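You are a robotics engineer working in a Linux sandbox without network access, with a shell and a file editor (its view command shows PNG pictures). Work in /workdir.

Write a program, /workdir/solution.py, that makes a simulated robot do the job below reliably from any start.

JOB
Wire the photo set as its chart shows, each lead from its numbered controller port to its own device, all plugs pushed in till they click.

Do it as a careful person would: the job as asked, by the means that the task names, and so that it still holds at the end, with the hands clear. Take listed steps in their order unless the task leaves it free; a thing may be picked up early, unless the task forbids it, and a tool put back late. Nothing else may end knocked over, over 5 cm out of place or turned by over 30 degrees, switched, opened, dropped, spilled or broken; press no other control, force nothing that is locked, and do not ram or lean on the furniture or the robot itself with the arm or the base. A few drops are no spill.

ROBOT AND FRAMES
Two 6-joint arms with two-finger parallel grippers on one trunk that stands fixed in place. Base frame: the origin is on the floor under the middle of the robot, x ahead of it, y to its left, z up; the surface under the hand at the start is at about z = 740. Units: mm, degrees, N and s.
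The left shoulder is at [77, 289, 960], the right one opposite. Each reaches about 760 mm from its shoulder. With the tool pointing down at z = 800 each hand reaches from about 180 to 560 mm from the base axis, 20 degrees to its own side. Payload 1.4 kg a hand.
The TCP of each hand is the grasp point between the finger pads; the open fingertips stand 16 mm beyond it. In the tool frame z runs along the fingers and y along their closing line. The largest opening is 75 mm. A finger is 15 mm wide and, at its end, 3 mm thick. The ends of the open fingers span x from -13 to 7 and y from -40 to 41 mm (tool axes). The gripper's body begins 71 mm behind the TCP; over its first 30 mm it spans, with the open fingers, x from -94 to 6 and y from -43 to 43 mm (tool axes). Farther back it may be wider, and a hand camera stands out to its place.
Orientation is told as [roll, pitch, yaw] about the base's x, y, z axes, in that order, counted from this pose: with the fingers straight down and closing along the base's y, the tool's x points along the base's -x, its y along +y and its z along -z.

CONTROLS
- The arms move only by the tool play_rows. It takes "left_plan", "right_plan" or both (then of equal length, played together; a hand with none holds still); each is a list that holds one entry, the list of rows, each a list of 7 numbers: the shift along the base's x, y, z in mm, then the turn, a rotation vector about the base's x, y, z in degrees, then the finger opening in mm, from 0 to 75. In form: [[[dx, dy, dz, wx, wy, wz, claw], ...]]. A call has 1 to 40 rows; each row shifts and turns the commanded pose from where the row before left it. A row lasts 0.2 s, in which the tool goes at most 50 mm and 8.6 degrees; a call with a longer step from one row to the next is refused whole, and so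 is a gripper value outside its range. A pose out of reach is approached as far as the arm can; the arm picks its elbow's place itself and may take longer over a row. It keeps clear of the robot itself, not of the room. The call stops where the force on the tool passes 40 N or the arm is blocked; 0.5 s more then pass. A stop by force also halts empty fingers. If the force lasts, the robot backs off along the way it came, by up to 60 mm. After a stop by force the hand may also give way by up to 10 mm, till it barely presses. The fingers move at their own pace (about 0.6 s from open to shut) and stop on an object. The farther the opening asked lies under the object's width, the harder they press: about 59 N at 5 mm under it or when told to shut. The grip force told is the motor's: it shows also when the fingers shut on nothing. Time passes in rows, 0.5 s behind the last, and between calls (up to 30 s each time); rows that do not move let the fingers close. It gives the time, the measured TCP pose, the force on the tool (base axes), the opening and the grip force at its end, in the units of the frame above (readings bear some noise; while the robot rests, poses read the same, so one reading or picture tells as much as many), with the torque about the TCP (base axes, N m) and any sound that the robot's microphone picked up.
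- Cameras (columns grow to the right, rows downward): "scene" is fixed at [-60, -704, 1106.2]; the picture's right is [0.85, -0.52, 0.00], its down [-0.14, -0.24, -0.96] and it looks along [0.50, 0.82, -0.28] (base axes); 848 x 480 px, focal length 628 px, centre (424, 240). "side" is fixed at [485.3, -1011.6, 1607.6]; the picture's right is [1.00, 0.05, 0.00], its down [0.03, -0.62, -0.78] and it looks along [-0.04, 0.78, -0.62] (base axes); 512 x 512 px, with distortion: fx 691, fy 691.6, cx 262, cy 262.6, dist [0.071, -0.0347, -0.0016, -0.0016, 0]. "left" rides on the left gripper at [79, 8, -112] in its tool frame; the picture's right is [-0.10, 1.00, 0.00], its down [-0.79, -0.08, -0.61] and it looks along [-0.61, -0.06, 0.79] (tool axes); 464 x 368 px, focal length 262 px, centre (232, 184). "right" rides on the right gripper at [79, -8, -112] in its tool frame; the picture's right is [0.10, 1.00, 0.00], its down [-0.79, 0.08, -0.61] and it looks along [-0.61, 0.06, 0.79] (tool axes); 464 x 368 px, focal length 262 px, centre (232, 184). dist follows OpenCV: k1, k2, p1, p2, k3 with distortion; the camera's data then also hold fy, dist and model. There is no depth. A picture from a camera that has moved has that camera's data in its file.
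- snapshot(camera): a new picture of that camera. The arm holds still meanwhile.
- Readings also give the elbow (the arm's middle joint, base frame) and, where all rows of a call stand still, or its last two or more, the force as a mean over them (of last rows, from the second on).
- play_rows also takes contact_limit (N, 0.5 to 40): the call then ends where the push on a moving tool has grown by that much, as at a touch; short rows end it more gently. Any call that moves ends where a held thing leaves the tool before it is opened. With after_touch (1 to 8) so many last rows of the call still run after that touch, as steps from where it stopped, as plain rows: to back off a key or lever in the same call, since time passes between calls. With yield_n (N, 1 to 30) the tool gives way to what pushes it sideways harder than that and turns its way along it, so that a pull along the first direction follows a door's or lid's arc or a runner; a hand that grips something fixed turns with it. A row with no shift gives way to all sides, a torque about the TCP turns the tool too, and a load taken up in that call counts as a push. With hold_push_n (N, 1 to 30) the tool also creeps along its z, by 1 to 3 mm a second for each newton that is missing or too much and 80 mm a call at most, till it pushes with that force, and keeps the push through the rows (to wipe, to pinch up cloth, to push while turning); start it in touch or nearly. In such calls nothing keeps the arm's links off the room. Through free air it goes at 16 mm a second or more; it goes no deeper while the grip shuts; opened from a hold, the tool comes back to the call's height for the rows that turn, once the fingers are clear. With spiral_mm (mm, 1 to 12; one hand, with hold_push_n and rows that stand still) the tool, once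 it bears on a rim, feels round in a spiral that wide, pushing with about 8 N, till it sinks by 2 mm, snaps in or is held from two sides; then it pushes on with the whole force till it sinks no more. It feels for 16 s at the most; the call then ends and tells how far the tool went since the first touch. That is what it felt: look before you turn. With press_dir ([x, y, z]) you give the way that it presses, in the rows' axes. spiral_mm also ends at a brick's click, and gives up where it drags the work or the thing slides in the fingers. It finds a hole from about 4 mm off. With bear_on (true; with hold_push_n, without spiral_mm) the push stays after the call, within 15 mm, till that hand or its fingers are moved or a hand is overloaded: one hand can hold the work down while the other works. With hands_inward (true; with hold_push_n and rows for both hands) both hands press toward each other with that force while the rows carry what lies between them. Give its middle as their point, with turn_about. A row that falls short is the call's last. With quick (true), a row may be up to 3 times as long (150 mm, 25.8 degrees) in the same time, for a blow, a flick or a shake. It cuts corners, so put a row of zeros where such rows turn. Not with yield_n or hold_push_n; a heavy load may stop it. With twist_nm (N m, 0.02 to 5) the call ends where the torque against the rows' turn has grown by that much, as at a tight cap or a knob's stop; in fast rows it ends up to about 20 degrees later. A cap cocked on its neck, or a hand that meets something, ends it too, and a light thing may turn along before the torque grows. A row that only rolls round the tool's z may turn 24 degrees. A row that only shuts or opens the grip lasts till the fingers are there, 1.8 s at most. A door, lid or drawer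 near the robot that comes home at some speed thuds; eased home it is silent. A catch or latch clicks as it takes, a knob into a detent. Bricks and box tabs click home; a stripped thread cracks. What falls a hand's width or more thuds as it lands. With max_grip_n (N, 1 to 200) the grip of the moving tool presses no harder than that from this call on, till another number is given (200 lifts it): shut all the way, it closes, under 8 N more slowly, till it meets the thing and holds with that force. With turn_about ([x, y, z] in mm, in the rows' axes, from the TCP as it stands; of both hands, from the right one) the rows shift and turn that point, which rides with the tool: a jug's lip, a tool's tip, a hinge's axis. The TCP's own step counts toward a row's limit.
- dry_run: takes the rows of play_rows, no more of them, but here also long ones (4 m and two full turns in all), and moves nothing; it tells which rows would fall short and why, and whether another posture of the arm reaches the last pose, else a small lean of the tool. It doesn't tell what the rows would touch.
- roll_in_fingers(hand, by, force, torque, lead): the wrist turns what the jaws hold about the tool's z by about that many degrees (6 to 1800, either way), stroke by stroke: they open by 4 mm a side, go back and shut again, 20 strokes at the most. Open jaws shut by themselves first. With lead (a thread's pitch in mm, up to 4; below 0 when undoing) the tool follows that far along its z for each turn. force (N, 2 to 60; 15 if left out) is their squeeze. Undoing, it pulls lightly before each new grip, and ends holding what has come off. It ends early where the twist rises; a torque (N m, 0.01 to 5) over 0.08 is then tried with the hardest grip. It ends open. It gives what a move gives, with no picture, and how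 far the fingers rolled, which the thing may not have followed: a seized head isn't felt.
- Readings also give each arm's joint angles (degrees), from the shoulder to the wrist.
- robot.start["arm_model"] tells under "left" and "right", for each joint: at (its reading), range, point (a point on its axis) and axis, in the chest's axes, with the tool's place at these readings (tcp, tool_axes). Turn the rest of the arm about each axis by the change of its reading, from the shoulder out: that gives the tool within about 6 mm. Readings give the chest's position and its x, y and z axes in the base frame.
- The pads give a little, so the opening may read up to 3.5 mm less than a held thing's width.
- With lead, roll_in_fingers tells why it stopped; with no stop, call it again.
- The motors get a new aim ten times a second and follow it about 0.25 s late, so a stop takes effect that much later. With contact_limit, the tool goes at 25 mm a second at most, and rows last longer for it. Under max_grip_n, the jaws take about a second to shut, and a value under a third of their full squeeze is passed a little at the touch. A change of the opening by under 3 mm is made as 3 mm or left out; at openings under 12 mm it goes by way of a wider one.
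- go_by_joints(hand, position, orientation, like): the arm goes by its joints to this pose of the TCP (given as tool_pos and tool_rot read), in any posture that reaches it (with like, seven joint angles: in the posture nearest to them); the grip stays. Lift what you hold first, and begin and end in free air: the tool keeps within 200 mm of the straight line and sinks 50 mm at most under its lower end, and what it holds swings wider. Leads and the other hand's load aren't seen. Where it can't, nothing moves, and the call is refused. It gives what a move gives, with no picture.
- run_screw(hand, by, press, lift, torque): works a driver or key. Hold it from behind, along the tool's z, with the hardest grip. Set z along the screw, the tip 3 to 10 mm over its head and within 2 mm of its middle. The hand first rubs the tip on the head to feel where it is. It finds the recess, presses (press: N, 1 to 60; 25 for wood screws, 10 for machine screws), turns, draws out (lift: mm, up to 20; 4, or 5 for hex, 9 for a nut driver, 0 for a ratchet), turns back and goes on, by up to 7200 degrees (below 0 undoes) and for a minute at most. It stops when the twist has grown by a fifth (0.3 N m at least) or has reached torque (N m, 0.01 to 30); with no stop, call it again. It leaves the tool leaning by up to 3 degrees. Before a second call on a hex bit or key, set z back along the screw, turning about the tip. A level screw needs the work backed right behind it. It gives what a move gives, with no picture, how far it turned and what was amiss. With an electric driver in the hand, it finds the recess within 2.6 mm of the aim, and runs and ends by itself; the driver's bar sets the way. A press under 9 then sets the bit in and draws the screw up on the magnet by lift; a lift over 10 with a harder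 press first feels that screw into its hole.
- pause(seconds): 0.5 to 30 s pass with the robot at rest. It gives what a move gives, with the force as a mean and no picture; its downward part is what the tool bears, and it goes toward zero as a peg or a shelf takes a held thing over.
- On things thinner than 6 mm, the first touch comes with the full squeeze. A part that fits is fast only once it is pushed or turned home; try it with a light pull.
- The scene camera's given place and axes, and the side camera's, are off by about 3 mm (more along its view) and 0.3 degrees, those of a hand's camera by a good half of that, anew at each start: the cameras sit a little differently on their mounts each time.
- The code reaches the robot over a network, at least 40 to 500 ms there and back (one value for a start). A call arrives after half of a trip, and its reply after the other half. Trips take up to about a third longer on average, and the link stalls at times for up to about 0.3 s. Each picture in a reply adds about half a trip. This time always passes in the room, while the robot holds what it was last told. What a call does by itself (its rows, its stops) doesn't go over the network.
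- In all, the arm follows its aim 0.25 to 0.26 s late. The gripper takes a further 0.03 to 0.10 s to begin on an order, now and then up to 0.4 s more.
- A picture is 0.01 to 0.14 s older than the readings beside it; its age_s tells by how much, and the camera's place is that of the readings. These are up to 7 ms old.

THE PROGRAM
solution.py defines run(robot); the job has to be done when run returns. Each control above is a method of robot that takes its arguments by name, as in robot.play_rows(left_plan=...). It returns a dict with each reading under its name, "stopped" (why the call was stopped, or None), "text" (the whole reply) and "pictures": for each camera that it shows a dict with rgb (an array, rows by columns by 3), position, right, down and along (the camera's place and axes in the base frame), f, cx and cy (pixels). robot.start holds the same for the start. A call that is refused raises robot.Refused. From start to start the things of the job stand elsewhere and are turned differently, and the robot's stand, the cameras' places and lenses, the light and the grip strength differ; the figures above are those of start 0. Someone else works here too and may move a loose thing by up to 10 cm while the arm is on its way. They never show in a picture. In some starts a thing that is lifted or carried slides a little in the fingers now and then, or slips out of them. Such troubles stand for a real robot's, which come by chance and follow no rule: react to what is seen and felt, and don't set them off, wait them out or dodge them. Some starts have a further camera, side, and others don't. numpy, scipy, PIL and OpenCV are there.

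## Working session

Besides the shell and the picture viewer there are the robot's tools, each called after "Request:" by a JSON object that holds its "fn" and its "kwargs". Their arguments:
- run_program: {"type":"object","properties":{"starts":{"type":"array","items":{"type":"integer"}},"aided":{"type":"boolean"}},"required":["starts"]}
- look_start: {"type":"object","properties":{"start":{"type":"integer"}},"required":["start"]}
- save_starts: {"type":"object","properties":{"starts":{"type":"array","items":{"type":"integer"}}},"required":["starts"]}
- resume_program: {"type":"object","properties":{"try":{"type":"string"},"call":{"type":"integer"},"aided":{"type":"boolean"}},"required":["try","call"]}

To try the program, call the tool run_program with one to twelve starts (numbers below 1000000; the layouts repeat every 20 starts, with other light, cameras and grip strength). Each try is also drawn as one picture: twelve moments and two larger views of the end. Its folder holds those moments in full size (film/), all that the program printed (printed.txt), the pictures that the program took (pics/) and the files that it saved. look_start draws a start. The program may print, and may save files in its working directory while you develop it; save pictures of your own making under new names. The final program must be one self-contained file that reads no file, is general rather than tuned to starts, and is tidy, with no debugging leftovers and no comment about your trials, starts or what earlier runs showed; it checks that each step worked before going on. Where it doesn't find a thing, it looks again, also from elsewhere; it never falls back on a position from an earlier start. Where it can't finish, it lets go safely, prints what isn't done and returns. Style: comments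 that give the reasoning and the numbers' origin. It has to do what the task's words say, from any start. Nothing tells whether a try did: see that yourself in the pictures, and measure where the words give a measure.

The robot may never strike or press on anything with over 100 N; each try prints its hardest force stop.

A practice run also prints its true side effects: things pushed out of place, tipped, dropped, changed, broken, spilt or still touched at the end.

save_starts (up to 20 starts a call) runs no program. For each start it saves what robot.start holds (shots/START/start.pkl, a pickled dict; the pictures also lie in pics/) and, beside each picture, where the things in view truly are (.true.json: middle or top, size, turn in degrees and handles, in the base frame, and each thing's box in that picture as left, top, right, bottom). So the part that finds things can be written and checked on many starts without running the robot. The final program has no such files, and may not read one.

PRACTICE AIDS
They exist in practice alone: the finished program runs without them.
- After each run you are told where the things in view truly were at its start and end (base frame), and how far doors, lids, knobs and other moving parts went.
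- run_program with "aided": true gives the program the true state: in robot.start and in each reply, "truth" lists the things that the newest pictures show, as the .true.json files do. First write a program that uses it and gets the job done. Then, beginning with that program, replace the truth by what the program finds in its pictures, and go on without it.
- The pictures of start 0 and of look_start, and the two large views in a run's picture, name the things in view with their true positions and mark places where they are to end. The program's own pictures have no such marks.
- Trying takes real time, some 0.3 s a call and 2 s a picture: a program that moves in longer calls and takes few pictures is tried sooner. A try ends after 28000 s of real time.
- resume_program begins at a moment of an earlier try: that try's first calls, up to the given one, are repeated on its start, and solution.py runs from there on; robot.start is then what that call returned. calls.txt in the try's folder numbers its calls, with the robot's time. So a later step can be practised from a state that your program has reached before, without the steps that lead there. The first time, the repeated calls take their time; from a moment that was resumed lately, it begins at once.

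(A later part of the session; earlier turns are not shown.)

```bash
cd /workdir; cat src/3_arm*
```

```text
# ---------------------------------------------------------------------------- the arms

JOINTS = [0, 1, 3, 4, 5, 6]          # the readings list seven; the third does not move
# Joint stiffness in N m / rad, measured by pushing on the table.  At the fingertips that is
# only about 0.2 N / mm, so pushes have to be commanded as joint offsets.
STIFFNESS = np.array([80.0, 80, 80, 15, 10, 10])
# Friction stops a joint this many degrees short of its command, going up and going down.
LAG = np.array([[0.4, 1.25, 0.7, 1.1, 1.15, 0.95], [-0.4, -1.25, -1.3, -1.2, -0.8, -0.95]])

# The calibration.  Per joint, in degrees: its zero, its sag per N m and half its gear's play.
# Then the camera's seat (shift, turn), the set's origin, and the lean of the whole arm.
ZERO, SAG, PLAY, SEAT = (slice(k, k + 6) for k in (0, 6, 12, 18))
ORIGIN, LEAN = slice(24, 27), slice(27, 30)
# What to expect of these and how much they vary, from fits of hand pictures to the set.
USUAL = np.r_[[0.0] * 6, 0.04, 0.04, 0.04, 0.5, 0.35, 0.35, 0.18, 0, 0, 0.2, 0.22, 0.22,
              [0] * 9, 0.1, -0.8, 0]
SPREAD = np.r_[1, 1, 1, 3, 2.5, 2.5, 0.01, 0.03, 0.04, 0.15, 0.15, 0.01,
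               0.07, 0.01, 0.01, 0.25, 0.2, 0.25, [1.5] * 3, [0.2] * 3, 10, 6, 3, [0.25] * 3]
# What the calibration leaves unexplained in any one posture, per joint.
LOCAL_SPREAD = np.array([0.13, 0.08, 0.1, 0.27, 0.23, 0.28])

# Now and then a joint stands a few degrees off in one posture; this is allowed for at need.
LOOSE = np.diag(np.r_[[2.0] * 6, [0.001] * 24] ** 2)
# Search widths in pixels, step by step, for laying the set's outline on a picture.
NARROW, WIDE, WIDEST = (9, 7, 5, 4, 3, 2), (14, 12, 10, 8, 6, 4, 3, 2), (22, 18, 14, 11, 9, 7, 5, 4, 3, 2)

NO_FORCE = np.zeros(3)
Chain = namedtuple("Chain", "place tool jacobian gravity pivots axes")


class Arm:
    """One arm, steered by the true angles of its links ("links") rather than by its
    motors' readings ("motors"), which are off by several degrees."""

    def __init__(self, robot, side, origin, home):
        self.robot, self.side, self.reply = robot, side, robot.start
        self.home = home                 # the sockets that are done, and their plugs' colours
        self.outward = 1 if side == "left" else -1
        model, chest = robot.start["arm_model"][side], np.array(robot.start["chest position"])
        self.at = np.array(model["at"])[JOINTS]
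        self.limits = np.array(model["range"])[JOINTS].T
        self.points = np.array(model["point"])[JOINTS] + chest
        self.axes = unit(np.array(model["axis"])[JOINTS])
        self.tcp, self.tool = model["tcp"] + chest, tidy(model["tool_axes"]).T
        self.cal, self.cov, self.local = USUAL.copy(), np.diag(SPREAD ** 2), np.zeros(6)
        self.cal[ORIGIN] = origin
        self.motors, self.lag = self.at, LAG.copy()
        self.drift = np.zeros(6)         # from -1 to 1: the way that each motor last went
        self.strain = np.zeros(6)        # the joints' torques for the push that is commanded
        self.tug = np.zeros(6)           # joint offsets that make up for a held lead's pull
        self.gap, self.heard, self.in_doubt = 75, "", True
        self.read(self.reply)
        self.command = self.motors
        place, rotation = self.chain(self.motors)[:2]
        view = View(robot.start["pictures"][side])
        self.seat = rotation.T @ (view.place - place), rotation.T @ view.axes.T

    # ---- kinematics

    def chain(self, angles, point=np.zeros(3)):
        """The arm's model at some joint angles, in the base frame: a tool point's place, the
        tool's axes, the point's Jacobian (mm and degrees per degree), gravity's torques."""
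        rotation, shift, pivots, axes = np.eye(3), np.zeros(3), np.zeros((6, 3)), np.zeros((6, 3))
        for j in range(6):
            pivots[j], axes[j] = rotation @ self.points[j] + shift, rotation @ self.axes[j]
            step = turn(axes[j] * (angles[j] - self.at[j]))
            rotation, shift = step @ rotation, step @ (shift - pivots[j]) + pivots[j]
        tcp, tool = rotation @ self.tcp + shift, rotation @ self.tool
        place = tcp + tool @ point
        # Rough weights (N) of the links will do, since the sag per N m is calibrated.
        middles = np.array([(pivots[1] + pivots[2]) / 2, (pivots[2] + pivots[3]) / 2,
                            pivots[4], pivots[5], tcp + tool @ [-35, 0, -95]])
        carried = np.triu(np.tile([12.0, 9, 4, 4, 7], (6, 1)), -1)
        levers = carried @ middles - carried.sum(1)[:, None] * pivots
        gravity = (levers[:, 0] * axes[:, 1] - levers[:, 1] * axes[:, 0]) / 1000
        jacobian = np.c_[np.radians(np.cross(axes, place - pivots)), axes].T
        return Chain(place, tool, jacobian, gravity, pivots, axes)

    def solve(self, place, rotation, angles, point=np.zeros(3)):
        """Joint angles near the given ones for a pose of the model, or None."""
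        for _ in range(30):
            at, tool, jacobian = self.chain(angles, point)[:3]
            miss = np.r_[place - at, turn_of(rotation @ tool.T)]
            if np.abs(miss).max() < 0.005:
                return angles
            step = np.linalg.solve(jacobian.T @ jacobian + 1e-4 * np.eye(6), jacobian.T @ miss)
            angles = angles + step * min(1, 15 / np.abs(step).max())
        return None

    def in_set(self, places, cal):
        """Places of the model, taken into the set's frame."""
        return (places - self.points[1]) @ turn(cal[LEAN]).T + self.points[1] - cal[ORIGIN]

    def bearings(self, motors, drift):
        """What ZERO, SAG and PLAY are multiplied by.  A link trails its motor across the
        gear's play, unless a load of over about 0.15 N m holds it to one side."""
        load = self.chain(motors).gravity - self.strain
        return np.array([np.ones(6), load, np.tanh(load / 0.12 - 1.2 * drift)])

    def offsets(self, motors, drift):
        return (self.cal[:SEAT.start].reshape(3, 6) * self.bearings(motors, drift)).sum(0) + self.local

    def links(self):
        return self.motors + self.offsets(self.motors, self.drift)

    def frame(self):
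        """The true place of GRIP and the tool's true axes."""
        place, rotation = self.chain(self.links(), GRIP)[:2]
        return self.in_set(place, self.cal), turn(self.cal[LEAN]) @ rotation

    def pose(self):
        place, rotation = self.frame()
        return np.r_[place, angles_of(rotation)]

    def links_for(self, pose, near=None):
        """Link angles for a pose, or None if it is too far.  Without near, the search starts
        from a plain posture that faces the place."""
        back, away = turn(-self.cal[LEAN]), pose[:3] + self.cal[ORIGIN] - self.points[1]
        if near is None:
            bearing, mirror = np.degrees(np.arctan2(away[1], away[0])), -self.outward
            near = np.array([mirror * bearing, 40, 95, 30, 90, mirror * wrap(bearing - pose[3])])
        return self.solve(self.points[1] + back @ away, back @ attitude(*pose[3:]), near, GRIP)

    def within(self, links, margin):
        return np.clip(links, *(self.limits + self.cal[ZERO] + [[margin], [-margin]]))

    def room(self, links, skin):
        """Least distance from the set and its plugs of the hand's skin, and of the wrist's motors
        and the forearm's end, which are taken as balls of 46 mm radius."""
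        place, tool, _, _, pivots, axes = self.chain(links, GRIP)
        motor = pivots[4] + 22 * axes[4] * np.sign(axes[4] @ (pivots[4] - pivots[5]))
        balls = np.array([motor, pivots[3], 0.75 * pivots[3] + 0.25 * pivots[2]])
        bodies = OBSTACLES + [SEATED[name] for name in self.home]
        return min(clearance(self.in_set(place + skin @ tool.T, self.cal), bodies),
                   clearance(self.in_set(balls, self.cal), OBSTACLES) - 46)

    def fits(self, pose, skin, room):
        """Whether the arm can take a pose clear of the set, 4 degrees inside its limits, and with
        its elbow bent; nearly stretched, it does not follow its rows."""
        links = self.links_for(pose)
        return (links is not None and (self.within(links, 4) == links).all() and links[2] > 32
                and self.room(links, skin) > room)

    # ---- moving

    def track(self, motors):
        self.drift = np.clip(self.drift + (motors - self.motors) / 0.25, -1, 1)
        self.motors = motors

    def listen(self, reply):
        self.heard += str(reply.get("heard") or "")
        return reply

    def read(self, reply):
        """Takes the motors' angles from the tool's pose, which is told more finely."""
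        roll, pitch, yaw = reply[self.side + "_tool_rot"]
        rotation = turn(yaw * Z) @ turn(pitch * Y) @ turn(roll * X) @ DOWN
        rough = np.array(reply[self.side + "_joint angles"])[JOINTS]
        fine = self.solve(np.array(reply[self.side + "_tool_pos"]), rotation, rough)
        self.reply = self.listen(reply)
        self.track(rough if fine is None else fine)

    def send(self, commands, **options):
        """Plays joint commands, one to a row.  A stop ends it."""
        rows, (place, rotation) = [], self.chain(self.command)[:2]
        for command in commands:
            new_place, new_rotation = self.chain(command)[:2]
            step = np.r_[new_place - place, turn_of(new_rotation @ rotation.T)]
            parts = int(max(np.linalg.norm(step[:3]) / 48, np.linalg.norm(step[3:]) / 8.3)) + 1
            rows += [(step / parts).tolist() + [float(self.gap)]] * parts
            place, rotation = new_place, new_rotation
        self.command = commands[-1]
        for first in range(0, len(rows), 40):
            plan = {self.side + "_plan": [rows[first:first + 40]]}
            try:
                self.read(self.robot.play_rows(**plan, **options))
            except self.robot.Refused:
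                trace("REFUSED rows")
                self.command, self.in_doubt = self.motors, True
                return False
            if self.reply["stopped"]:            # the robot then drops its command
                trace("STOPPED", self.reply["stopped"][:90], self.reply[self.side + "_contact_force"])
                self.command, self.strain = self.motors, np.zeros(6)
                return False
        return True

    def resync(self):
        """Rows add to a command that the robot may have cut short without a word (near its
        limits or its other arm).  This states the command anew; it needs free air."""
        place, rotation = self.chain(self.command)[:2]
        m = rotation @ DOWN
        angles = np.arctan2(m[2, 1], m[2, 2]), -np.arcsin(m[2, 0]), np.arctan2(m[1, 0], m[0, 0])
        try:
            self.read(self.robot.go_by_joints(
                hand=self.side, position=place.tolist(), orientation=np.degrees(angles).tolist(),
                like=np.insert(self.command, 2, 0).tolist()))
            self.in_doubt = False
        except self.robot.Refused:
            trace("REFUSED resync")
            self.in_doubt = True

    def path(self, poses, step):
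        """Link angles through poses, as far as the joints' limits allow, or None if one of them
        is out of reach.  The way is straight; where it cannot be, the joints turn evenly."""
        start, path = self.pose(), [self.links()]
        for pose in poses:
            change, end, leg = pose - start, self.links_for(pose), [path[-1]]
            if end is None:
                return None
            count = int(max(np.linalg.norm(change[:3]) / step, np.linalg.norm(change[3:]) / 6)) + 1
            while leg[-1] is not None and len(leg) <= count:
                leg.append(self.links_for(start + change * len(leg) / count, leg[-1]))
            if leg[-1] is None or np.abs(leg[-1] - end).max() > 5:
                leg = np.linspace(leg[0], end, max(count, int(np.abs(end - leg[0]).max() / 6)) + 1)
            path += [self.within(links, 2.5) for links in leg[1:]]
            start = pose
        return path[1:]

    def follow(self, path, force=NO_FORCE, point=GRIP):
        """Moves through link angles and tells whether it could.  Each joint is commanded ahead
        by its lag in the way that it goes, and by as much as makes a tool point, if that is
        held back, push with a force (one, or one to a row).  That sets in over three rows."""
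        held, lag, drift = self.links(), self.lag.mean(0), self.drift
        commands, run, before = [], np.zeros(6), self.strain
        for k, (links, push) in enumerate(zip(path, np.broadcast_to(force, (len(path), 3)))):
            change = np.where(np.abs(links - held) > 0.12, links - held, 0)
            run = np.where(change * run < 0, 0, run) + change
            lag = np.where(change > 0, self.lag[0], np.where(change < 0, self.lag[1], lag))
            held, drift = held + change, np.where(change != 0, np.sign(change), drift)
            strain = np.degrees(self.chain(links, point).jacobian[:3]).T @ push / 1000
            self.strain = before + (strain - before) * min(1, (k + 1) / min(3, len(path)))
            motors = held - self.offsets(held - self.cal[ZERO], drift)
            commands.append(motors + lag + self.tug + np.degrees(self.strain / STIFFNESS))
        self.in_doubt |= np.abs(force).max() > 10
        if not self.send(commands):
            return False
        self.drift = np.where(np.abs(run) > 1.5, drift, self.drift)
        # In free air, what a joint falls short by is its own friction, or a held lead's tug.
        short = (motors - self.motors) * (not force.any())
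        if self.gap == 0:
            self.tug = np.clip(self.tug + 0.6 * short * (np.abs(run) > 0.3), -2.5, 2.5)
        else:
            self.lag += 0.3 * np.array([run > 1, run < -1]) * np.clip(short, -0.5, 0.5)
            self.lag = np.clip(self.lag, LAG - 0.7, LAG + 0.7)
        return True

    def move(self, pose, step, force=NO_FORCE, point=GRIP):
        """Moves in a straight line, step mm to a row.  Tells whether it could."""
        path = self.path([pose], step)
        done = path is not None and self.follow(path, force, point)
        self.in_doubt |= not force.any() and np.linalg.norm(self.pose()[:3] - pose[:3]) > 10
        trace("  move", pose, "miss", self.pose() - pose, "" if done else "FAILED")
        return done

    def tow(self, path):
        """Follows a path with a plug in the hand, 90 mm at a time.  If its lead snags, the hand
        stays behind; by 35 mm it gives up, so the lead never bears more than about 25 N."""
        for first in range(0, len(path), 3):
            stretch = path[first:first + 3]
            went = self.follow(stretch)
            behind = self.chain(stretch[-1], GRIP).place - self.chain(self.links(), GRIP).place
            if not went or np.linalg.norm(behind) > 35:
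                trace("SNAG", behind, self.pose())
                self.tug = np.zeros(6)
                self.follow([self.links()] * 2)
                return False
        return True

    def travel(self, goal, step=30.0):
        """Goes to a pose: straight, or drawn back from the row, or also raised and upright.
        It takes the first way that keeps 15 mm off the set (or what its ends allow), or else
        the roomiest that does not touch.  Tells whether it got there."""
        if self.in_doubt:
            self.resync()
        self.local = np.zeros(6)
        start, skin = self.pose(), hand_skin(max(self.gap, 12))
        if self.gap == 0:                        # a held plug sticks out by 27 mm
            skin = np.r_[skin, [27 * held_axis(start[5])]]
        goal, routes = np.r_[goal[:3], wrap(goal[3]), goal[4:]], [[]]
        for back, height, lean in ((-80, 0, 1), (-140, 0, 1), (-170, 130, 0.3)):
            one, two = (np.r_[min(p[0], back), p[1], max(p[2], height), p[3], p[4:] * lean]
                        for p in (start, goal))
            routes += [[one], [two], [one, two]]
        best, most, first = None, -np.inf, self.room(self.links(), skin)
        for route in routes:
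            path = self.path(route + [goal], step)
            rooms = [self.room(links, skin) for links in path or []]
            if rooms and min(rooms) > most:
                best, most = path, min(rooms)
                if most > min(15, first - 1, rooms[-1] - 1):
                    break
        go = self.tow if self.gap == 0 else self.follow
        done = most > min(0, first - 2) and go(best + best[-1:])              # one row to settle
        miss = np.linalg.norm(self.pose()[:3] - goal[:3])
        trace("  travel", self.side, goal, len(route), most, "miss", self.pose() - goal, "" if done else "FAILED")
        self.in_doubt = miss > 8
        return done and miss < 25

    def grip(self, gap, **options):
        """Sets the opening and waits for the fingers."""
        self.gap, self.tug = gap, np.zeros(6)
        self.send([self.command], **options)

    def opening(self):
        return self.reply[self.side + "_finger_gap"]

    # ---- looking

    def snap(self):
        """A picture by the hand camera, its own hand marked, placed by the calibration."""
        view = View(self.listen(self.robot.snapshot(camera=self.side))["pictures"][self.side])
        rotation = view.axes.T @ self.seat[1].T
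        place = view.place - rotation @ self.seat[0]
        motors = self.solve(place, rotation, self.motors)      # it may have crept since
        self.track(self.motors if motors is None else motors)
        view.motors, view.bearings = self.motors, self.bearings(self.motors, self.drift)
        view.cover([place + piece @ rotation.T for piece in hand_pieces(self.opening())[:-3]], 4)
        self.aim(view, self.cal, self.local)
        trace("  snap", view=view, arm=self, quiet=True)
        return view

    def aim(self, view, cal, local):
        """Places a view's camera by a calibration.  Gives the change of its place and axes
        with each number of cal and local."""
        links = view.motors + (cal[:SEAT.start].reshape(3, 6) * view.bearings).sum(0) + local
        place, rotation, jacobian = self.chain(links, self.seat[0] + cal[SEAT][:3])[:3]
        view.place = self.in_set(place, cal)
        view.axes = (turn(cal[LEAN]) @ rotation @ turn(cal[SEAT][3:]) @ self.seat[1]).T
        leaning = np.r_[np.radians(np.cross(np.eye(3), place - self.points[1])).T, np.eye(3)]
        return np.hstack([jacobian * row for row in view.bearings]
                         + [block_diag(rotation, rotation), -np.eye(6, 3), leaning, jacobian])

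    def fit(self, views, reaches, cal, cov):
        """Refines a calibration till the set lies on the views, searching ever more narrowly;
        cov tells how far it may stray from the present one.  Gives it, its covariance, the
        views' own joint offsets, and their counts of fit."""
        size = len(cal)
        prior = block_diag(np.linalg.inv(cov), *[np.diag(LOCAL_SPREAD ** -2)] * len(views))
        mean, state = (np.r_[start, np.zeros(6 * len(views))] for start in (self.cal, cal))
        for reach in reaches:
            matrix, pull, counts = prior.copy(), prior @ (mean - state), []
            for k, view in enumerate(views):
                part = np.r_[:size, size + 6 * k:size + 6 * k + 6]
                slopes = self.aim(view, state[:size], state[part[size:]])
                own_matrix, own_pull, *count = view.match_set(reach)
                matrix[np.ix_(part, part)] += slopes.T @ own_matrix @ slopes
                pull[part] += slopes.T @ own_pull
                counts.append(count)
            state = state + np.linalg.solve(matrix, pull)
        return (state[:size], np.linalg.inv(matrix)[:size, :size], state[size:].reshape(-1, 6),
                np.array(counts))

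    def first_guess(self, view, cov):
        """A rough calibration from one view: the best turn of the hand, up to 8 degrees."""
        slopes = self.aim(view, self.cal, np.zeros(6))[:, :len(self.cal)]
        points, normals, tangents, _ = set_outline(view.place, step=8)
        pixels, sides = view.across(points, normals, tangents)
        keep = (np.abs(pixels - view.centre) < view.centre + 40).all(1)
        turns = grid(span(8, 0.7), span(8, 0.7), span(7, 1.4)) @ view.axes
        rotations = np.array([turn(vector) for vector in turns])
        pivot = view.place + 137 * view.axes[2]               # about the fingertips
        places = pivot + rotations @ (view.place - pivot)
        local = (points[keep] - places[:, None]) @ rotations @ view.axes.T
        best = view.edge_votes([view.pixels(local)], sides[keep]).argmax()
        doubt = slopes @ cov @ slopes.T + np.diag([10.0, 10, 10, 1, 1, 1]) ** 2
        change = np.r_[places[best] - view.place, turns[best]]
        return self.cal + cov @ slopes.T @ np.linalg.solve(doubt, change)

    def calibrate(self, views):
        """The first calibration.  Each view gives a guess; the one that leads to the best fit
        of all views wins.  Tells whether the set was really seen."""
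        results = []
        for view in views:
            guess = self.fit([view], WIDE[:-2], self.first_guess(view, self.cov), self.cov)[0]
            results.append(self.fit(views, WIDE, guess, self.cov))
        cal, cov, locals_, counts = max(results, key=lambda result: result[3][:, 0].sum())
        trace("  cal", (counts[:, 0] / np.maximum(counts[:, 1], 1)).round(2).tolist(), [int(r[3][:, 0].sum()) for r in results])
        if counts[:, 0].sum() < 0.5 * counts[:, 1].sum() + 50:
            return False
        self.cal, self.cov = cal, cov
        for view, local in zip(views, locals_):
            self.aim(view, cal, local)
        return True

    def look(self):
        """A picture that also corrects the calibration, if enough of the set fits in it.
        A good fit takes in three quarters of the outline; below that it searches more widely."""
        view = self.snap()
        best = self.fit([view], NARROW, self.cal, self.cov)
        if best[3][0, 0] < 0.75 * best[3][0, 1]:
            wider = self.fit([view], WIDEST, self.cal, self.cov)
            best = wider if wider[3][0, 0] > 1.1 * best[3][0, 0] else best
        cal, cov, (local,), ((fitting, seen),) = best
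        trace("", before=self.pose(), quiet=True)
        if fitting > 0.5 * seen + 8:
            self.cal, self.cov, self.local = cal, cov, local
        elif seen > 60:
            cal, _, (local,), ((fitting, seen),) = self.fit([view], WIDE, self.first_guess(view, LOOSE), LOOSE)
            trace("LOOSE", fitting, seen, (cal - self.cal)[ZERO])
            if fitting > 0.5 * seen + 8:
                self.local = local + (cal - self.cal)[ZERO]
        self.aim(view, self.cal, self.local)
        trace("  look", int(fitting), int(seen), "rings", len(view.ring_matches()[0]) // 2, view=view, arm=self)
        return view
```

```bash
cd /workdir; sed -n 1,300p src/4_hand*
```

```text
# -------------------------------------------------------------------- handling the plugs

# Opening to leave a plug, or to take one that lies askew.  Else the fingers come down 19 mm
# apart: with 4 mm to spare on each side, they seldom catch a cable that lies beside it.
OPEN, SLIM = 24, 19
# What the fingers read on a plug alone (about 10.9); a miss or a second plug reads otherwise.
ON_PLUG = (9.5, 12.3)
# Scores of a plug's fit in a picture: a clear one has 0.55 to 0.9, a half hidden one less,
# and crossing cables or the odd patch of a pale box up to 0.5.
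CLEAR, SEEN = 0.53, 0.4
# The hand leans back by one of these, or its body would meet the boxes before the plug does.
TILTS = [35, 39, 42]
# Beyond this lean, the camera would be on the table before the fingertips.
MOST_TILT = 46

# How a plug is held: its height over GRIP, and the hand's tilt that levels it.
Held = namedtuple("Held", "height tilt")


def raised(pose, height):
    return pose + np.r_[height * Z, 0, 0, 0]


def backed(pose, length):
    """A pose drawn back along the fingers."""
    return pose - np.r_[length * attitude(*pose[3:]) @ Z, 0, 0, 0]


def heading(plug):
    return np.degrees(np.arctan2(plug.axis[1], plug.axis[0]))


def pitch_of(plug):
    return np.degrees(np.arcsin(plug.axis[2]))


def levelled(plug):
    return Plug(np.r_[plug.middle[:2], PLUG_RADIUS], unit(plug.axis * [1, 1, 0]), plug.score)


def spare_place(name):
    """A pose for laying a plug down, well before a socket."""
    return np.array([-100, SOCKETS[name].y, PLUG_RADIUS, 0, 0, TILTS[0]])


class Aim:
    """Places a held plug by the tip of its pin, counted from a socket's mouth."""

    def __init__(self, name, held, roll, tilt):
        self.name, self.roll, self.tilt = name, roll, tilt
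        self.pin = 9 if SOCKETS[name].wide else 13.5
        self.tip = attitude(0, 0, held.tilt).T @ [PLUG_HALF + self.pin, 0, held.height]
        self.point = GRIP + self.tip

    def pose(self, place, rock=np.zeros(3)):
        rotation = turn(rock) @ attitude(0, self.roll, self.tilt)
        return np.r_[mouth(self.name) + place - rotation @ self.tip, angles_of(rotation)]

    def place(self, frame):
        return frame[0] + frame[1] @ self.tip - mouth(self.name)


class Hand(Arm):
    """An arm with the skills of the job."""

    def __init__(self, *arguments):
        super().__init__(*arguments)
        self.calibrated, self.table, self.last_seen = False, None, {}

    def park(self):
        """High and to its own side, out of the other arm's way."""
        place = np.array([290, 450 * self.outward, 930]) - self.cal[ORIGIN]
        return self.travel(np.r_[place, 0, 0, 10])

    def first_fit(self, poses):
        """The first of some poses that the arm can take with room to spare, in a list."""
        fitting = (pose for pose in poses if self.fits(np.array(pose, float), hand_skin(OPEN), 12))
        return [np.array(pose, float) for pose in itertools.islice(fitting, 1)]

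    def overviews(self):
        """From 320 mm up, the camera takes in 500 mm of the row and the table before it."""
        return sum((self.first_fit((-225, self.outward * y, 195, 0, 0, tilt) for tilt in (3, 12, 20))
                    for y in (330, 160, -10)), [])

    def above(self, place):
        """A pose that shows a place from nearly straight above, if there is one.  The hand faces
        along the row, so that its body stays off the lights and its fingers hide nothing near
        the boxes.  To a far place it has to lean back."""
        return self.first_fit(
            (np.clip(place[0], -230, back), place[1] + (10 + 3 * tilt) * self.outward, 125,
             -yaw * self.outward, 0, tilt)
            for back, yaw, tilt in itertools.product((-85, -115, -145), (80, 60, 40), (0, 12, 24)))

    def survey(self):
        """Calibrates on the overviews and on nearer views with the wrist in working postures,
        and notes where the leads lie.  Tells whether it could."""
        out = self.outward
        near = [(-110, 100 * out, 130, -70 * out, 0, 0), (-120, 30 * out, 85, 0, -15 * out, 35),
                (-140, 170 * out, 95, -30 * out, 10 * out, 38), (-140, 300 * out, 100, 10 * out, 0, 33)]
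        self.gap = OPEN
        for shift in (0, -25):
            views = [self.snap() for pose in self.overviews() + near
                     if self.travel(np.add(pose, [shift, shift, 0, 0, 0, 0]))]
            if views and self.calibrate(views):
                for colour in COLOURS:
                    plugs = [plug for view in views[:3] for plug in self.lying(view, colour)]
                    if plugs:
                        self.last_seen[colour] = max(plugs, key=lambda plug: plug.score).middle
                trace("SURVEY", self.side, self.cal[ZERO], self.cal[PLAY], self.cal[ORIGIN], {c: p[:2].round().tolist() for c, p in self.last_seen.items()})
                self.calibrated = True
                break
        return self.calibrated

    # ---- finding

    def likeness(self, view, colour):
        table = view.table_hue()
        self.table = self.table if table is None else table
        return view.likeness(colour, self.table)

    def hide_seated(self, view):
        """From above, a plug in a socket could pass for one on the table."""
        view.cover([mouth(name) + grid((-36.0, 4), (-6, 6), (-6, 6)) for name in self.home], 2)
        return view

    def lying(self, view, colour):
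        return [plug for plug in view.find_lying(self.likeness(view, colour)) if plug.score > SEEN]

    def find(self, colour, duds=()):
        """Looks for a lead's loose plugs where they were last seen, then all over, till one
        shows clearly.  Duds are places to pass over.  Gives the best view and its plugs."""
        place = self.last_seen.get(colour, np.array([-120.0, 170 * self.outward, 0]))
        spots = sorted(grid([-120.0], span(400, 200)), key=lambda spot: abs(spot[1] - place[1]))
        wide = sorted(self.overviews(), key=lambda pose: abs(pose[1] - place[1]))
        best = None, []
        for pose in itertools.chain(self.above(place), wide, *map(self.above, spots[:4])):
            if self.travel(pose):
                view = self.hide_seated(self.look())
                plugs = [plug for plug in self.lying(view, colour)
                         if all(np.linalg.norm(plug.middle - dud) > 12 for dud in duds)]
                trace("  found", colour, [(p.middle[:2].round().tolist(), round(heading(p)), round(float(p.score), 2), true_plug(colour, self.cal[ORIGIN], p.middle)) for p in plugs])
                if plugs and plugs[0].score > CLEAR:
                    return view, [plug for plug in plugs if plug.score > CLEAR]
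                if plugs and not (best[1] and best[1][0].score > plugs[0].score):
                    best = view, plugs[:1]
        return best

    # ---- picking up

    def plan_grasp(self, plug, tilt, way=0, swing=24):
        """The pose that takes a plug with the fingertips on the table, or None; with way 180, from
        its front.  Near a box or the wrist's limit the hand leans aside or turns by up to swing
        degrees; the closing fingers then turn the plug.  One that lies beneath a finished plug
        is left alone: lifted, it would wind its cable round that."""
        body = plug.middle + np.outer(np.arange(-23, 14, 6), plug.axis)
        if any(((body[:, 0] > -45) & (np.abs(body[:, 1] - SOCKETS[name].y) < 10)).any()
               for name in self.home):
            return None
        choices = sorted(grid(span(swing, 8), span(15, 5)), key=lambda c: abs(c[0]) + 2 * abs(c[1]))
        for room, (yaw, roll) in itertools.product((8, 4), choices):
            pose = np.r_[plug.middle[:2], PLUG_RADIUS, wrap(heading(plug) + way + yaw), roll,
                         min(tilt + pitch_of(plug) * (not way), MOST_TILT)]
            if all(self.fits(raised(pose, height), hand_skin(OPEN), room) for height in (0, 50)):
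                return pose
        return None

    def hover(self, colour, plug, plan, wary):
        """Looks at a plug from 35 mm over the pose that plan gives for it.  What the camera
        shows from there hardly depends on the calibration.  Gives the plug as it lies now, or
        None if it keeps moving away.  One that does not show clearly may have been moved, so
        the wary get None; else it is taken to lie as it was seen from above."""
        for _ in range(3):
            pose = plan(plug)
            if pose is None:                     # the caller has to move it first
                return plug
            if not self.travel(raised(pose, 35)):
                return None
            view, before = self.hide_seated(self.look()), plug
            like = self.likeness(view, colour)
            plug = view.fit_pitch(like, view.fit_lying(like, levelled(plug), 9, 15))
            trace("  close", colour, plug.middle, heading(plug), pitch_of(plug), plug.score, true_plug(colour, self.cal[ORIGIN], plug.middle), close=(colour, plug))
            if plug.score < CLEAR:
                return None if wary else before
            if np.linalg.norm((plug.middle - before.middle)[:2]) < 7:
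                return plug
        return None

    def close(self):
        """Shuts gently, so that a plug can settle, and only then with the whole force.
        Tells whether there is one plug between the fingers."""
        self.grip(0, max_grip_n=20)
        if ON_PLUG[0] < self.opening() < ON_PLUG[1] + 4:
            self.grip(0, max_grip_n=200)
        trace("GRIP", self.opening(), self.reply[self.side + "_grip_force"], self.pose())
        return self.holds()

    def holds(self):
        return self.gap == 0 and ON_PLUG[0] < self.opening() < ON_PLUG[1]

    def pick(self, plug, pose, wide):
        """Takes a plug off the table.  Tells how it sits in the fingers, or None."""
        askew = abs(wrap(2 * (pose[3] - heading(plug)))) > 10
        self.gap = OPEN + 3 * askew if wide or askew else SLIM
        # The table sets the height; 4.5 N keep the fingertips on it against the arm's friction.
        if not (self.move(raised(pose, 8), 8) and self.move(raised(pose, -1), 3, -4.5 * Z)
                and self.close()):
            self.let_go()
            return None
        # The pads' give leaves a plug about 1.5 mm higher than it lay.
        held = Held(plug.middle[2] - PLUG_RADIUS + 1.5, self.pose()[5] - pitch_of(plug))
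        self.move(raised(self.pose(), 55), 14)
        return held

    def carries(self, colour, held):
        """Whether the plug is still in the fingers, and no other lead's was taken for it."""
        view = self.look()
        shares = {name: view.held_share(self.likeness(view, name), self.frame(), held.tilt)
                  for name in COLOURS}
        trace("  held", colour, held.height, held.tilt, shares[colour], max(shares.values()), true_held(colour, self), held=(colour, held, true_held(colour, self)))
        return self.holds() and shares[colour] > max(shares.values()) - 0.4

    def let_go(self):
        """Takes the push off, opens, and draws the fingers back along themselves."""
        self.follow([self.links()] * 3)
        self.grip(OPEN)
        self.move(backed(self.pose(), 35), 10)

    def lay_down(self, colour, pose):
        self.last_seen[colour] = pose[:3] if self.holds() else self.pose()[:3]
        if self.holds() and self.travel(raised(pose, 25)):
            self.move(raised(pose, -1), 5, -3 * Z)
        self.let_go()

    def clear_places(self, colour, view, plug):
        """Where a plug could be laid instead, the best first: free of leads, near, and turned well
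        toward the boxes, since its cable turns it part of the way back.  Gives each place with
        the turn that leads to it."""
        clutter, options = np.max([self.likeness(view, name) for name in COLOURS], 0), []
        anchors = [mouth(name) for name in self.home if self.home[name] == colour]
        for angle, dx, dy in grid(-np.sign(heading(plug)) * np.array([0, 25, 50, 80]),
                                  [40, 0, -40, -70, -100], span(60, 30)):
            goal = Plug(plug.middle + [dx, dy, 0], turn(angle * Z) @ plug.axis, 1)
            # The shortest lead has slack within 220 mm of its socket; the table ends at -250.
            slack = all(np.linalg.norm(goal.middle - anchor) <= max(220, np.linalg.norm(plug.middle - anchor))
                        for anchor in anchors)
            if slack and -215 < goal.middle[0] < -55:
                spots = grid(span(24, 2), span(16, 2)) @ [goal.axis, np.cross(Z, goal.axis)]
                pixels = view.project(goal.middle + spots)
                cover = np.where(view.shows(pixels), sample(clutter, pixels), 0.08).mean()
                options.append((cover + (np.hypot(dx, dy) + abs(heading(goal))) / 1000, angle, goal))
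        return [option[1:] for option in sorted(options, key=lambda option: option[0])]

    def relocate(self, colour, view, plug, tilt, wary):
        """Moves a plug that cannot be taken as its socket needs: takes it any way that the hand
        fits, and lays it where it can.  Tells whether it did."""
        plug = levelled(plug)
        plans = [functools.partial(self.plan_grasp, tilt=lean, way=way, swing=swing)
                 for swing in (8, 24) for lean in (15, 0, 32) for way in (0, 180)]
        starts = [(plan, pose) for plan in plans if (pose := plan(plug)) is not None]
        goals = (option for option in self.clear_places(colour, view, plug)
                 if starts and self.plan_grasp(option[1], tilt, swing=0) is not None)
        for angle, goal in goals:
            for plan, start in starts:
                end = np.r_[goal.middle, start[3] + angle, 0, start[5]]
                if self.fits(end, hand_skin(OPEN), 8) and abs(end[3]) < 180:
                    plug = self.hover(colour, plug, plan, wary)
                    start = None if plug is None else plan(plug)
                    trace("RELOCATE", colour, start, end)
                    if start is None or self.pick(plug, start, False) is None:
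                        return False
                    self.lay_down(colour, end)
                    return True
        return False

    def pairings(self, plugs, names):
        """The ways to go on, as (plug, socket, tilt), the best first.  A lead's first plug goes to
        the farther socket, or it would swing the second one in beneath itself.  The plug nearer
        to the boxes is rather for the device (named first), so that the cable does not cross."""
        plugs = sorted(plugs[:len(names)], key=lambda plug: -plug.middle[0])
        middle = np.mean([plug.middle for plug in plugs], 0)
        name = max(names, key=lambda name: abs(SOCKETS[name].y - middle[1]))
        tilt = self.stance(name, TILTS)[1]
        return [(plug, name, tilt) for plug in (plugs if name == names[0] else plugs[::-1])]

    def fetch(self, colour, names):
        """Gets hold of one of a lead's loose plugs, for one of its open sockets.  Gives the socket,
        the hold, and the pose where the plug lay; or None."""
        tried = []
        for attempt in range(8):
            # After two vain tries a place is passed over; after five the plugs are given up.
            duds = [place for place in tried if sum(np.linalg.norm(place - tried, axis=1) < 12) > 1]
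            view, plugs = self.find(colour, duds) if len(tried) < 5 else (None, [])
            if not plugs:
                break
            options = self.pairings(plugs, names)
            plug, name, tilt = min(options, key=lambda way: self.plan_grasp(way[0], way[2]) is None)
            self.last_seen[colour] = np.mean([option[0].middle for option in options], 0)
            plan = functools.partial(self.plan_grasp, tilt=tilt)
            seen = self.hover(colour, plug, plan, attempt == 0)
            if seen is None:
```

```bash
cd /workdir; sed -n 301,560p src/4_hand*; cat src/5_chart* src/6_run*
```

```text
                continue
            if (pose := plan(seen)) is None:
                if self.relocate(colour, view, seen, tilt, attempt == 0):
                    continue
            elif (held := self.pick(seen, pose, len(tried) % 2)) is not None:
                if self.carries(colour, held):
                    return name, held, pose
                self.lay_down(colour, pose)
            tried.append(plug.middle)
        return None

    # ---- plugging in

    def stance(self, name, tilts):
        """The roll and tilt that best keep the hand's body off the lights and the camera with
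        the plug home, and the room that they leave.  The rocking needs 18 mm of it, and an
        elbow bent by 60 degrees; at a far port the hand leans toward its shoulder for that."""
        skin, options = hand_skin(12), [(-np.inf, 0, tilts[0], 0)]
        for roll, tilt in grid(span(40, 5), tilts):
            pose = np.r_[mouth(name) - PLUG_HALF * X, 0, roll, tilt]
            links = self.links_for(pose)
            if links is not None and (self.within(links, 8) == links).all():
                room = self.room(links, skin[skin[:, 2] < -45])
                merit = min(room, 18) + 0.1 * min(links[2], 60) - 0.05 * abs(roll) - 0.2 * tilt
                options.append((merit, roll, tilt, room))
        return max(options)[1:]

    def aim_at(self, name, held):
        """The aim that levels the plug; or, if that leaves no room, nearly levels it."""
        for off in (0, 2, -2, 4, -4, 7, -7):
            roll, tilt, room = self.stance(name, [held.tilt + off])
            if room > 8:
                return Aim(name, held, roll, tilt)
        return None

    def rock(self, aim, place, force, nod=4.0):
        """Pushes the plug at a place.  Pushed straight it jams half way; circling twice by 4
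        degrees about its tip it walks in.  A push of over 12 N ends within the call, since the
        robot takes an arm that stands under it for blocked.  Gives where the tip is then."""
        phases, swell = np.arange(1, 21) * np.pi / 5, ramp(10 - np.abs(np.arange(-9, 11)), 0, 3)
        rocks = swell[:, None] * np.c_[0 * phases, nod * np.cos(phases), 4 * np.sin(phases)]
        path = [self.links()]
        for rock in rocks:
            links = self.links_for(aim.pose(place, rock), path[-1])
            path.append(path[-1] if links is None else links)
        easing = list(np.linspace(force, 12 * np.sign(force), 4)[1:]) * (abs(force) > 12)
        forces = np.outer([force] * len(rocks) + easing, X)
        self.follow(path[1:] + path[-1:] * len(easing), forces, aim.point)
        at = aim.place(self.frame())
        trace("PUSH", force, at, self.pose()[3:] - [0, aim.roll, aim.tilt], self.heard, self.reply[self.side + "_contact_force"], self.opening(), peek(self, aim.name))
        return at

    def seek(self, aim, width):
        """Feels for the socket: the pin bears on the box with 3 N and sweeps down and up in lanes
        1.2 mm apart (it catches from 1.7 mm off), from width mm right of the socket to the left.
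        Gives the place on the box's face where the pin went in, or None."""
        lane, reach = -width, 15
        if not (self.move(aim.pose([-18, lane, 13]), 8) and self.move(aim.pose([-5, lane, 12]), 5)
                and self.move(aim.pose([1, lane, 12]), 2, 3 * X, aim.point)):
            return None
        at = aim.place(self.frame())
        trace("TOUCH", aim.name, aim.roll, at)
        faces, bias = [at[0]], np.zeros(3)       # bias: by the cable's pull and friction
        for k in range(int(2.5 * width) + 9):
            way, face = 1 if k % 2 else -1, np.median(faces)
            if not self.move(aim.pose([face + 1, lane, way * reach] - bias), 4.5, 3 * X, aim.point):
                return None
            before, at = at, aim.place(self.frame())
            trace("SWEEP", lane, at)
            if not self.holds():
                return None
            # A pin that stays behind the hand, or sinks in, may have caught.  If so, it goes in
            # by 2 mm or more under 7 N; on the bare face it seems to by 0.3 mm.
            if way * at[2] < 8.5 or at[0] > face + 2:
                place = np.array([face, at[1], at[2] - 2 * way])
                if self.rock(aim, place + 5 * X, 7)[0] > face + 1.5 or self.clicked():
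                    return place
                reach = min(reach + 1.5, 19)
            else:
                faces.append(at[0])
            middle = (before + at) / 2
            bias = np.clip(bias + [0, 0.4 * (middle[1] - lane), 0.2 * middle[2]], -6, 6)
            if middle[1] > width + 2.5:          # the pin trails the hand by about that much
                break
            lane += 1.2 * (middle[1] < lane + 1.5)
        return None

    def straighten(self, aim, place):
        """A plug that is held by the very fingertips can swivel in them when its pin catches.  The
        hand then stands too low (a straight plug leaves it above -3 mm), and a push would buckle
        the plug further.  This swivels it back, and gives the place to push at; or None if the
        plug stays bent by over 25 degrees (8.5 mm), which only a new hold can mend."""
        start = aim.place(self.frame())
        if start[2] > -4.5:
            return place
        for rise in (12, 17, 22):
            self.move(aim.pose(start + rise * turn(aim.roll * X) @ Z), 3, 7 * X, aim.point)
            at = aim.place(self.frame())
            trace("STRAIGHTEN", at, peek(self, aim.name))
            if at[2] > -1:
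                break
        return np.r_[place[0], at[1:]] if at[2] > -8.5 else None

    def push(self, aim, place):
        """Works a caught plug home, and tells whether it stayed in the socket.  The force grows
        till the click, to well over the 25 N that a plug may need, and the nodding grows in case
        the plug sits crooked in the fingers."""
        for force, nod in ((12, 4), (16, 4), (20, 4), (23, 6), (26, 8), (28, 4), (30, 6)):
            if self.clicked() or (place := self.straighten(aim, place)) is None:
                break
            at = self.rock(aim, place + aim.pin * X, force, nod)
            # Under 12 N a pin that is in seems at least 2 mm deep, one on the bare face does not.
            inside = at[0] > place[0] + 1 and np.linalg.norm(at[1:] - place[1:]) < 9
            if not (self.clicked() or (inside and self.holds())):
                return False
        return True

    def clicked(self):
        return "snap" in self.heard

    def comes_out(self):
        """Draws back by 25 mm, which is a pull of 5 N.  Tells whether the plug came along."""
        start = self.pose()
        self.move(start - [25, 0, 0, 0, 0, 0], 6)
        return self.pose()[0] < start[0] - 13

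    def hoist(self, place, heights, yaw=0):
        """Lifts the held plug high over a place, pin upward if it can, so that its cable hangs."""
        for pose in self.first_fit((min(place[0], -100), place[1], height, yaw, 0, tilt)
                                   for height in heights for tilt in (65, 50, 80, 35, 95)):
            self.travel(pose)

    def unsnag(self, colour, name, origin):
        """A finished cable that lay across the held lead rides up into the fingers and holds the
        hand back.  It slips off when the plug is hoisted.  The plug may have swivelled by then,
        so it is laid before its socket, to be taken anew."""
        self.travel(raised(origin, 55))
        self.hoist(origin, (220, 160), origin[3])
        self.hoist(spare_place(name), (220, 160))
        self.lay_down(colour, spare_place(name))

    def insert(self, colour, name, held, origin):
        """Takes the held plug into a socket and lets go, or else lays it down again.  Tells
        whether it is fast in the socket."""
        aim, self.heard = self.aim_at(name, held), ""
        for width in (3.6, 6, 8) if aim else ():
            if not self.travel(aim.pose([-35, -4, 28])):
                self.unsnag(colour, name, origin)
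                return False
            if not self.carries(colour, held):
                break
            place = self.seek(aim, width)
            stayed = place is not None and self.push(aim, place)
            if self.clicked() or (not self.comes_out() and stayed):
                self.let_go()
                return True
            if stayed:                           # it was in the socket, so the hold is at fault
                break
        self.lay_down(colour, np.r_[min(origin[0], -85), origin[1:4], 0, origin[5]])
        return False

    def regrip(self, name, out):
        """Takes hold of a plug that sits in a socket, so many mm short of home.  The fingers reach
        4 mm lower than off the table, in case it droops.  Gives the aim, or None."""
        roll, tilt, _ = self.stance(name, TILTS)
        aim, self.heard = Aim(name, Held(4, tilt), roll, tilt), ""
        pose = aim.pose([aim.pin - out, 0, 0])
        if self.travel(backed(pose, 35)):
            self.look()
            if self.move(backed(pose, 10), 8) and self.move(pose, 3) and self.close():
                return aim
            self.let_go()
        return None

    def press_home(self, colour, name):
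        """Takes a plug anew that may have stuck half way (6 mm short), which sets the hand square
        to it, and pushes it on.  Without a click it is tried by a light pull, and laid down if it
        comes.  Tells whether it is fast."""
        aim = self.regrip(name, 6)
        if aim is None:
            return False
        self.push(aim, aim.place(self.frame()) - (aim.pin - 6) * X)
        if self.clicked() or not self.comes_out():
            self.let_go()
            return True
        self.lay_down(colour, spare_place(name))
        return False

    def unplug(self, name):
        """Pulls a plug out again, and gives its hold or None.  A level pull would make the arm dip
        by 2.5 mm per N as the plug comes, so it is aimed upward by nearly as much."""
        aim = self.regrip(name, 0)
        if aim is None:
            return None
        start = aim.place(self.frame())
        for force in (6, 11, 16, 20, 24):
            if self.rock(aim, start + [-5, 0, 2 * force], -force)[0] < start[0] - 25:
                self.strain = np.zeros(6)
                del self.home[name]
                return Held(4, aim.tilt)
        self.let_go()
        return None

    def start_over(self, lead):
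        """For a lead whose second plug cannot be had where it is: pulls the first one out and lifts
        it till the lead hangs free, beyond its device.  On the way down to the port, the lead is
        then laid out over the open table.  Gives what fetch gives."""
        held = self.unplug(lead.port if lead.port in self.home else lead.device)
        if held is None:
            return None
        # A lead is 250 to 300 mm longer than its sockets are apart.
        length = abs(SOCKETS[lead.device].y - SOCKETS[lead.port].y) + 300
        place = np.array([-100, SOCKETS[lead.port].y + 0.6 * length * self.outward, 0])
        self.hoist(place, (length, 0.8 * length))
        self.last_seen[lead.colour] = place - 40 * X
        trace("HUNG", self.pose())
        return lead.port, held, spare_place(lead.port)

    def connect(self, lead):
        """Plugs a lead into those of its sockets that are still open."""
        failures = 0
        for _ in range(7):
            names = [name for name in (lead.device, lead.port) if name not in self.home]
            if not names:
                return
            taken = self.fetch(lead.colour, names) if failures < 3 or len(names) == 2 else None
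            if taken is None and len(names) == 1:
                taken, failures = self.start_over(lead), 0
            if taken is None:
                return
            name = taken[0]
            if self.insert(lead.colour, *taken) and (self.clicked() or self.press_home(lead.colour, name)):
                self.home[name] = lead.colour
            failures = 0 if name in self.home else failures + 1
            trace("RESULT", lead.colour, name, name in self.home)

    def check(self, name):
        """Looks whether a plug is still home, from two places if need be, and mends or notes what
        is amiss.  Home ones measure up to 2.5 mm out, stuck ones 6.  A plug that cables or glare
        hide is trusted, unless it turns up on the table.  Tells whether all was well."""
        colour, fits = self.home[name], []
        for pose in self.above(mouth(name)) + self.above(mouth(name) - 35 * self.outward * Y):
            if self.travel(pose):
                view = self.look()
                fits.append(view.fit_seated(self.likeness(view, colour), name))
                trace("SEATED", colour, name, *fits[-1], true_plug(colour, self.cal[ORIGIN], mouth(name)), seated=(colour, name))
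                if fits[-1][0] < 3.5 and fits[-1][1] > SEEN:
                    return True
        if any(score > CLEAR for _, score in fits):
            if not self.press_home(colour, name):
                del self.home[name]
            return False
        loose = sum(plug.score > CLEAR for plug in self.find(colour)[1])
        if loose + list(self.home.values()).count(colour) > 2:
            del self.home[name]
            return False
        return True


# --------------------------------------------------------------------------- the chart
# It leans on a stand behind the controller.  Places on it are (down, right) from its middle,
# as measured in straightened pictures: a dark strip with the ports' numbers in rising order,
# and in each row a bar in the lead's colour that leads to a frame with the device's name.

CHART_SLOPE, CHART_HEIGHT = 60.0, 133.0
CHART_ROWS = -54 + 43.1 * np.arange(5)
BAR_BELOW_ROW, NAME_MIDDLE = 7.5, 119.0
NAME_SIZES = [(132, 16), (132, 21), (105, 24)]          # short names are printed larger
PORTS = [name for name in SOCKETS if name.startswith("port")]
DEVICES = [name for name in SOCKETS if name not in PORTS]
Lead = namedtuple("Lead", "colour port device")


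def on_chart(view, stand, downs, rights):
    """The pixel places of a mesh on a chart that stands at (x, y, z, yaw)."""
    axes = turn(stand[3] * Z) @ turn(-CHART_SLOPE * Y)
    mesh = grid(downs, rights).reshape(len(downs), len(rights), 2)
    return view.project(stand[:3] - mesh @ axes.T[:2])


def ink(view, pixels, step):
    """From 0 to 1: how much darker each place is than the paper within 40 mm of it."""
    light, size = sample(view.tone, pixels)[..., 0], int(80 / step) | 1
    paper = cv2.morphologyEx(cv2.blur(light, (3, 3)), cv2.MORPH_CLOSE, np.ones((size, size)))
    return np.where(view.shows(pixels), ramp(paper - light, 0, 0.5), np.float32(0.25))


def find_chart(view):
    """Where the chart stands, and its likeness (up to 1) to the print that all rows share."""
    downs, rights = np.arange(-84, 146, 2.0), np.arange(-196, 204, 2.0)
    down, right = np.meshgrid(downs, rights, indexing="ij")
    in_row = (down - CHART_ROWS[0] + 21.5) % 43.1 - 21.5
    inside = (np.abs(down - CHART_ROWS[2]) < 108).astype(np.float32)
    pattern = inside * np.select(
        [np.abs(right + 148) < 29,                                            # strip
         (np.abs(right + 38) < 80) & (np.abs(in_row - BAR_BELOW_ROW) < 4),    # bars
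         (np.abs(right + 38) < 35) & (np.abs(in_row + 8) < 8),                # their words
         (np.abs(right - NAME_MIDDLE) < 66) & (np.abs(in_row) < 9)],          # names
        np.float32([0.9, 0.7, 0.45, 0.55]))

    def match(stand, reach):
        """The best shift of the pattern in the plane of a stand."""
        pixels = on_chart(view, stand, *[np.arange(line[0] - more, line[-1] + more + 1, 2)
                                         for line, more in zip((downs, rights), reach)])
        scores = cv2.matchTemplate(ink(view, pixels, 2), pattern, cv2.TM_CCOEFF_NORMED)
        shift = 2 * np.array(np.unravel_index(scores.argmax(), scores.shape)) - reach
        axes = turn(stand[3] * Z) @ turn(-CHART_SLOPE * Y)
        return stand - np.r_[shift @ axes.T[:2], 0], scores.max()

    stands = grid(np.arange(200, 380, 20.0), [0.0], [CHART_HEIGHT], span(12, 4))
    stand = max((match(stand, (24, 160)) for stand in stands), key=lambda fit: fit[1])[0]
    stands = stand + grid(span(16, 8), [0.0], [0.0], span(4, 1))
    return max((match(stand, (16, 16)) for stand in stands), key=lambda fit: fit[1])


def lettering(name, size):
    """A name in capitals, stretched to a size, 1 px to the mm."""
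    canvas, x = np.zeros((160, 1000), np.uint8), 20
    for word in name.upper().split():
        cv2.putText(canvas, word, (x, 120), cv2.FONT_HERSHEY_SIMPLEX, 4, 255, 11)
        x = np.flatnonzero(canvas.any(0))[-1] + 30
    left, top, width, height = cv2.boundingRect(canvas)
    word = cv2.resize(canvas[top:top + height, left:left + width].astype(np.float32), size,
                      interpolation=cv2.INTER_AREA)
    spare = np.subtract((26, 136), word.shape)
    return cv2.GaussianBlur(np.pad(word, np.c_[spare // 2, spare - spare // 2]), (0, 0), 1.5)


def chart_votes(view):
    """For each row, how well each colour and each device's name fits it; zeros for what is
    not in view."""
    votes = np.zeros((2, 5, 5))
    stand, score = find_chart(view)
    trace("CHART", stand, score, chart=())
    for row, down in enumerate(CHART_ROWS if score > 0.5 else []):
        bar, paper = (on_chart(view, stand, down + below + span(1.5, 1.5), span(70, 4) - 38)
                      for below in (BAR_BELOW_ROW, 19))
        if view.shows(bar).mean() > 0.7:
            hue = np.median(sample(view.hue, bar) - sample(view.hue, paper), (0, 1))[:2]
            # Print is paler than plastic, so only the kind of colour counts.
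            kinds = unit(np.subtract(list(COLOURS.values()), COLOURS["white"]))
            votes[0, row] = 1 - np.linalg.norm(hue / max(np.linalg.norm(hue), 0.2) - kinds, axis=1)
        field = on_chart(view, stand, down + span(17, 1), NAME_MIDDLE + span(74, 1))
        if view.shows(field).all():
            dark = -np.exp(sample(view.tone, field)[..., 0])
            votes[1, row] = [max(cv2.matchTemplate(dark, lettering(name, size), cv2.TM_CCOEFF_NORMED).max()
                                 for size in NAME_SIZES) for name in DEVICES]
    return votes


def read_chart(hand):
    """The leads, or an empty list.  The hand looks from under its fingers, and
    from other places till every row is read; right readings score over 0.75, wrong ones under
    0.7.  Each colour and device occurs once, and a lead's two sockets are of one size."""
    votes = np.zeros((2, 5, 5))
    for y, tilt in ((0, 56.5), (-60, 60), (40, 53), (-30, 50), (0, 63)):
        if votes.max(2).min() < 0.6 and hand.travel(np.array([-40, y, 250, 0, 0, tilt])):
            votes = np.maximum(votes, chart_votes(hand.snap()))
    if (votes.max(2) < 0.6).sum(1).max() > 1:        # a single row follows from the others
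        return []
    votes[1] -= [[SOCKETS[port].wide != SOCKETS[name].wide for name in DEVICES] for port in PORTS]
    colours, devices = (max(itertools.permutations(range(5)), key=lambda order: table[range(5), order].sum())
                        for table in votes)
    return [Lead(list(COLOURS)[i], port, DEVICES[j]) for port, i, j in zip(PORTS, colours, devices)]


# ---------------------------------------------------------------------------- the job

def side_of(lead):
    """Each arm serves the devices on its side."""
    return "left" if SOCKETS[lead.device].y > 0 else "right"


def precedence(lead):
    """An arm takes its nearest device first, so that no finished cable hangs before an empty
    socket.  The middle port comes last of all: its cable could cover either arm's plugs."""
    return SOCKETS[lead.port].y == 0, side_of(lead) == "left", abs(SOCKETS[lead.device].y)


def take_turn(robot, hands, side):
    """Parks the other arm, and gives this one, or None if it cannot make out the set."""
    for other in hands.values():
        if other is not hands[side]:
            other.park()
    hand = hands[side]
    if hand.calibrated or hand.survey():
        return hand
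    hand.park()
    hand.cal[ORIGIN] = locate_set({name: robot.snapshot(camera=name)["pictures"][name]
                                   for name in FIXED_CAMERAS if name in robot.start["pictures"]})
    return hand if hand.survey() else None


def run(robot):
    origin, home, leads, sound = locate_set(robot.start["pictures"]), {}, [], set()
    hands = {side: Hand(robot, side, origin, home) for side in ("right", "left")}
    for side in ("right", "left", "right"):
        if not leads and (hand := take_turn(robot, hands, side)):
            leads = sorted(read_chart(hand), key=precedence)
    # A round connects what is open and then looks at every plug.  It ends the job only if all
    # were home untouched, since mending one plug can disturb another.
    for _ in range(4):
        for side, own in itertools.groupby([lead for lead in leads if set(lead[1:]) - set(home)], side_of):
            if hand := take_turn(robot, hands, side):
                for lead in own:
                    hand.connect(lead)
        sound = set()
        for side in hands:
            names = [name for lead in leads if side_of(lead) == side for name in lead[1:]]
            if hand := take_turn(robot, hands, side):
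                sound |= {name for name in sorted(names, key=lambda name: SOCKETS[name].y)
                          if name in home and hand.check(name)}
        if len(sound) == 2 * len(leads):
            break
    for hand in hands.values():
        hand.park()
    if not leads:
        print("Not done: the set was not found, or its chart could not be read.")
    for lead in leads:
        for name in lead[1:]:
            print(f"{lead.colour} lead, {name}:", "home" if name in sound else "NOT DONE")
```

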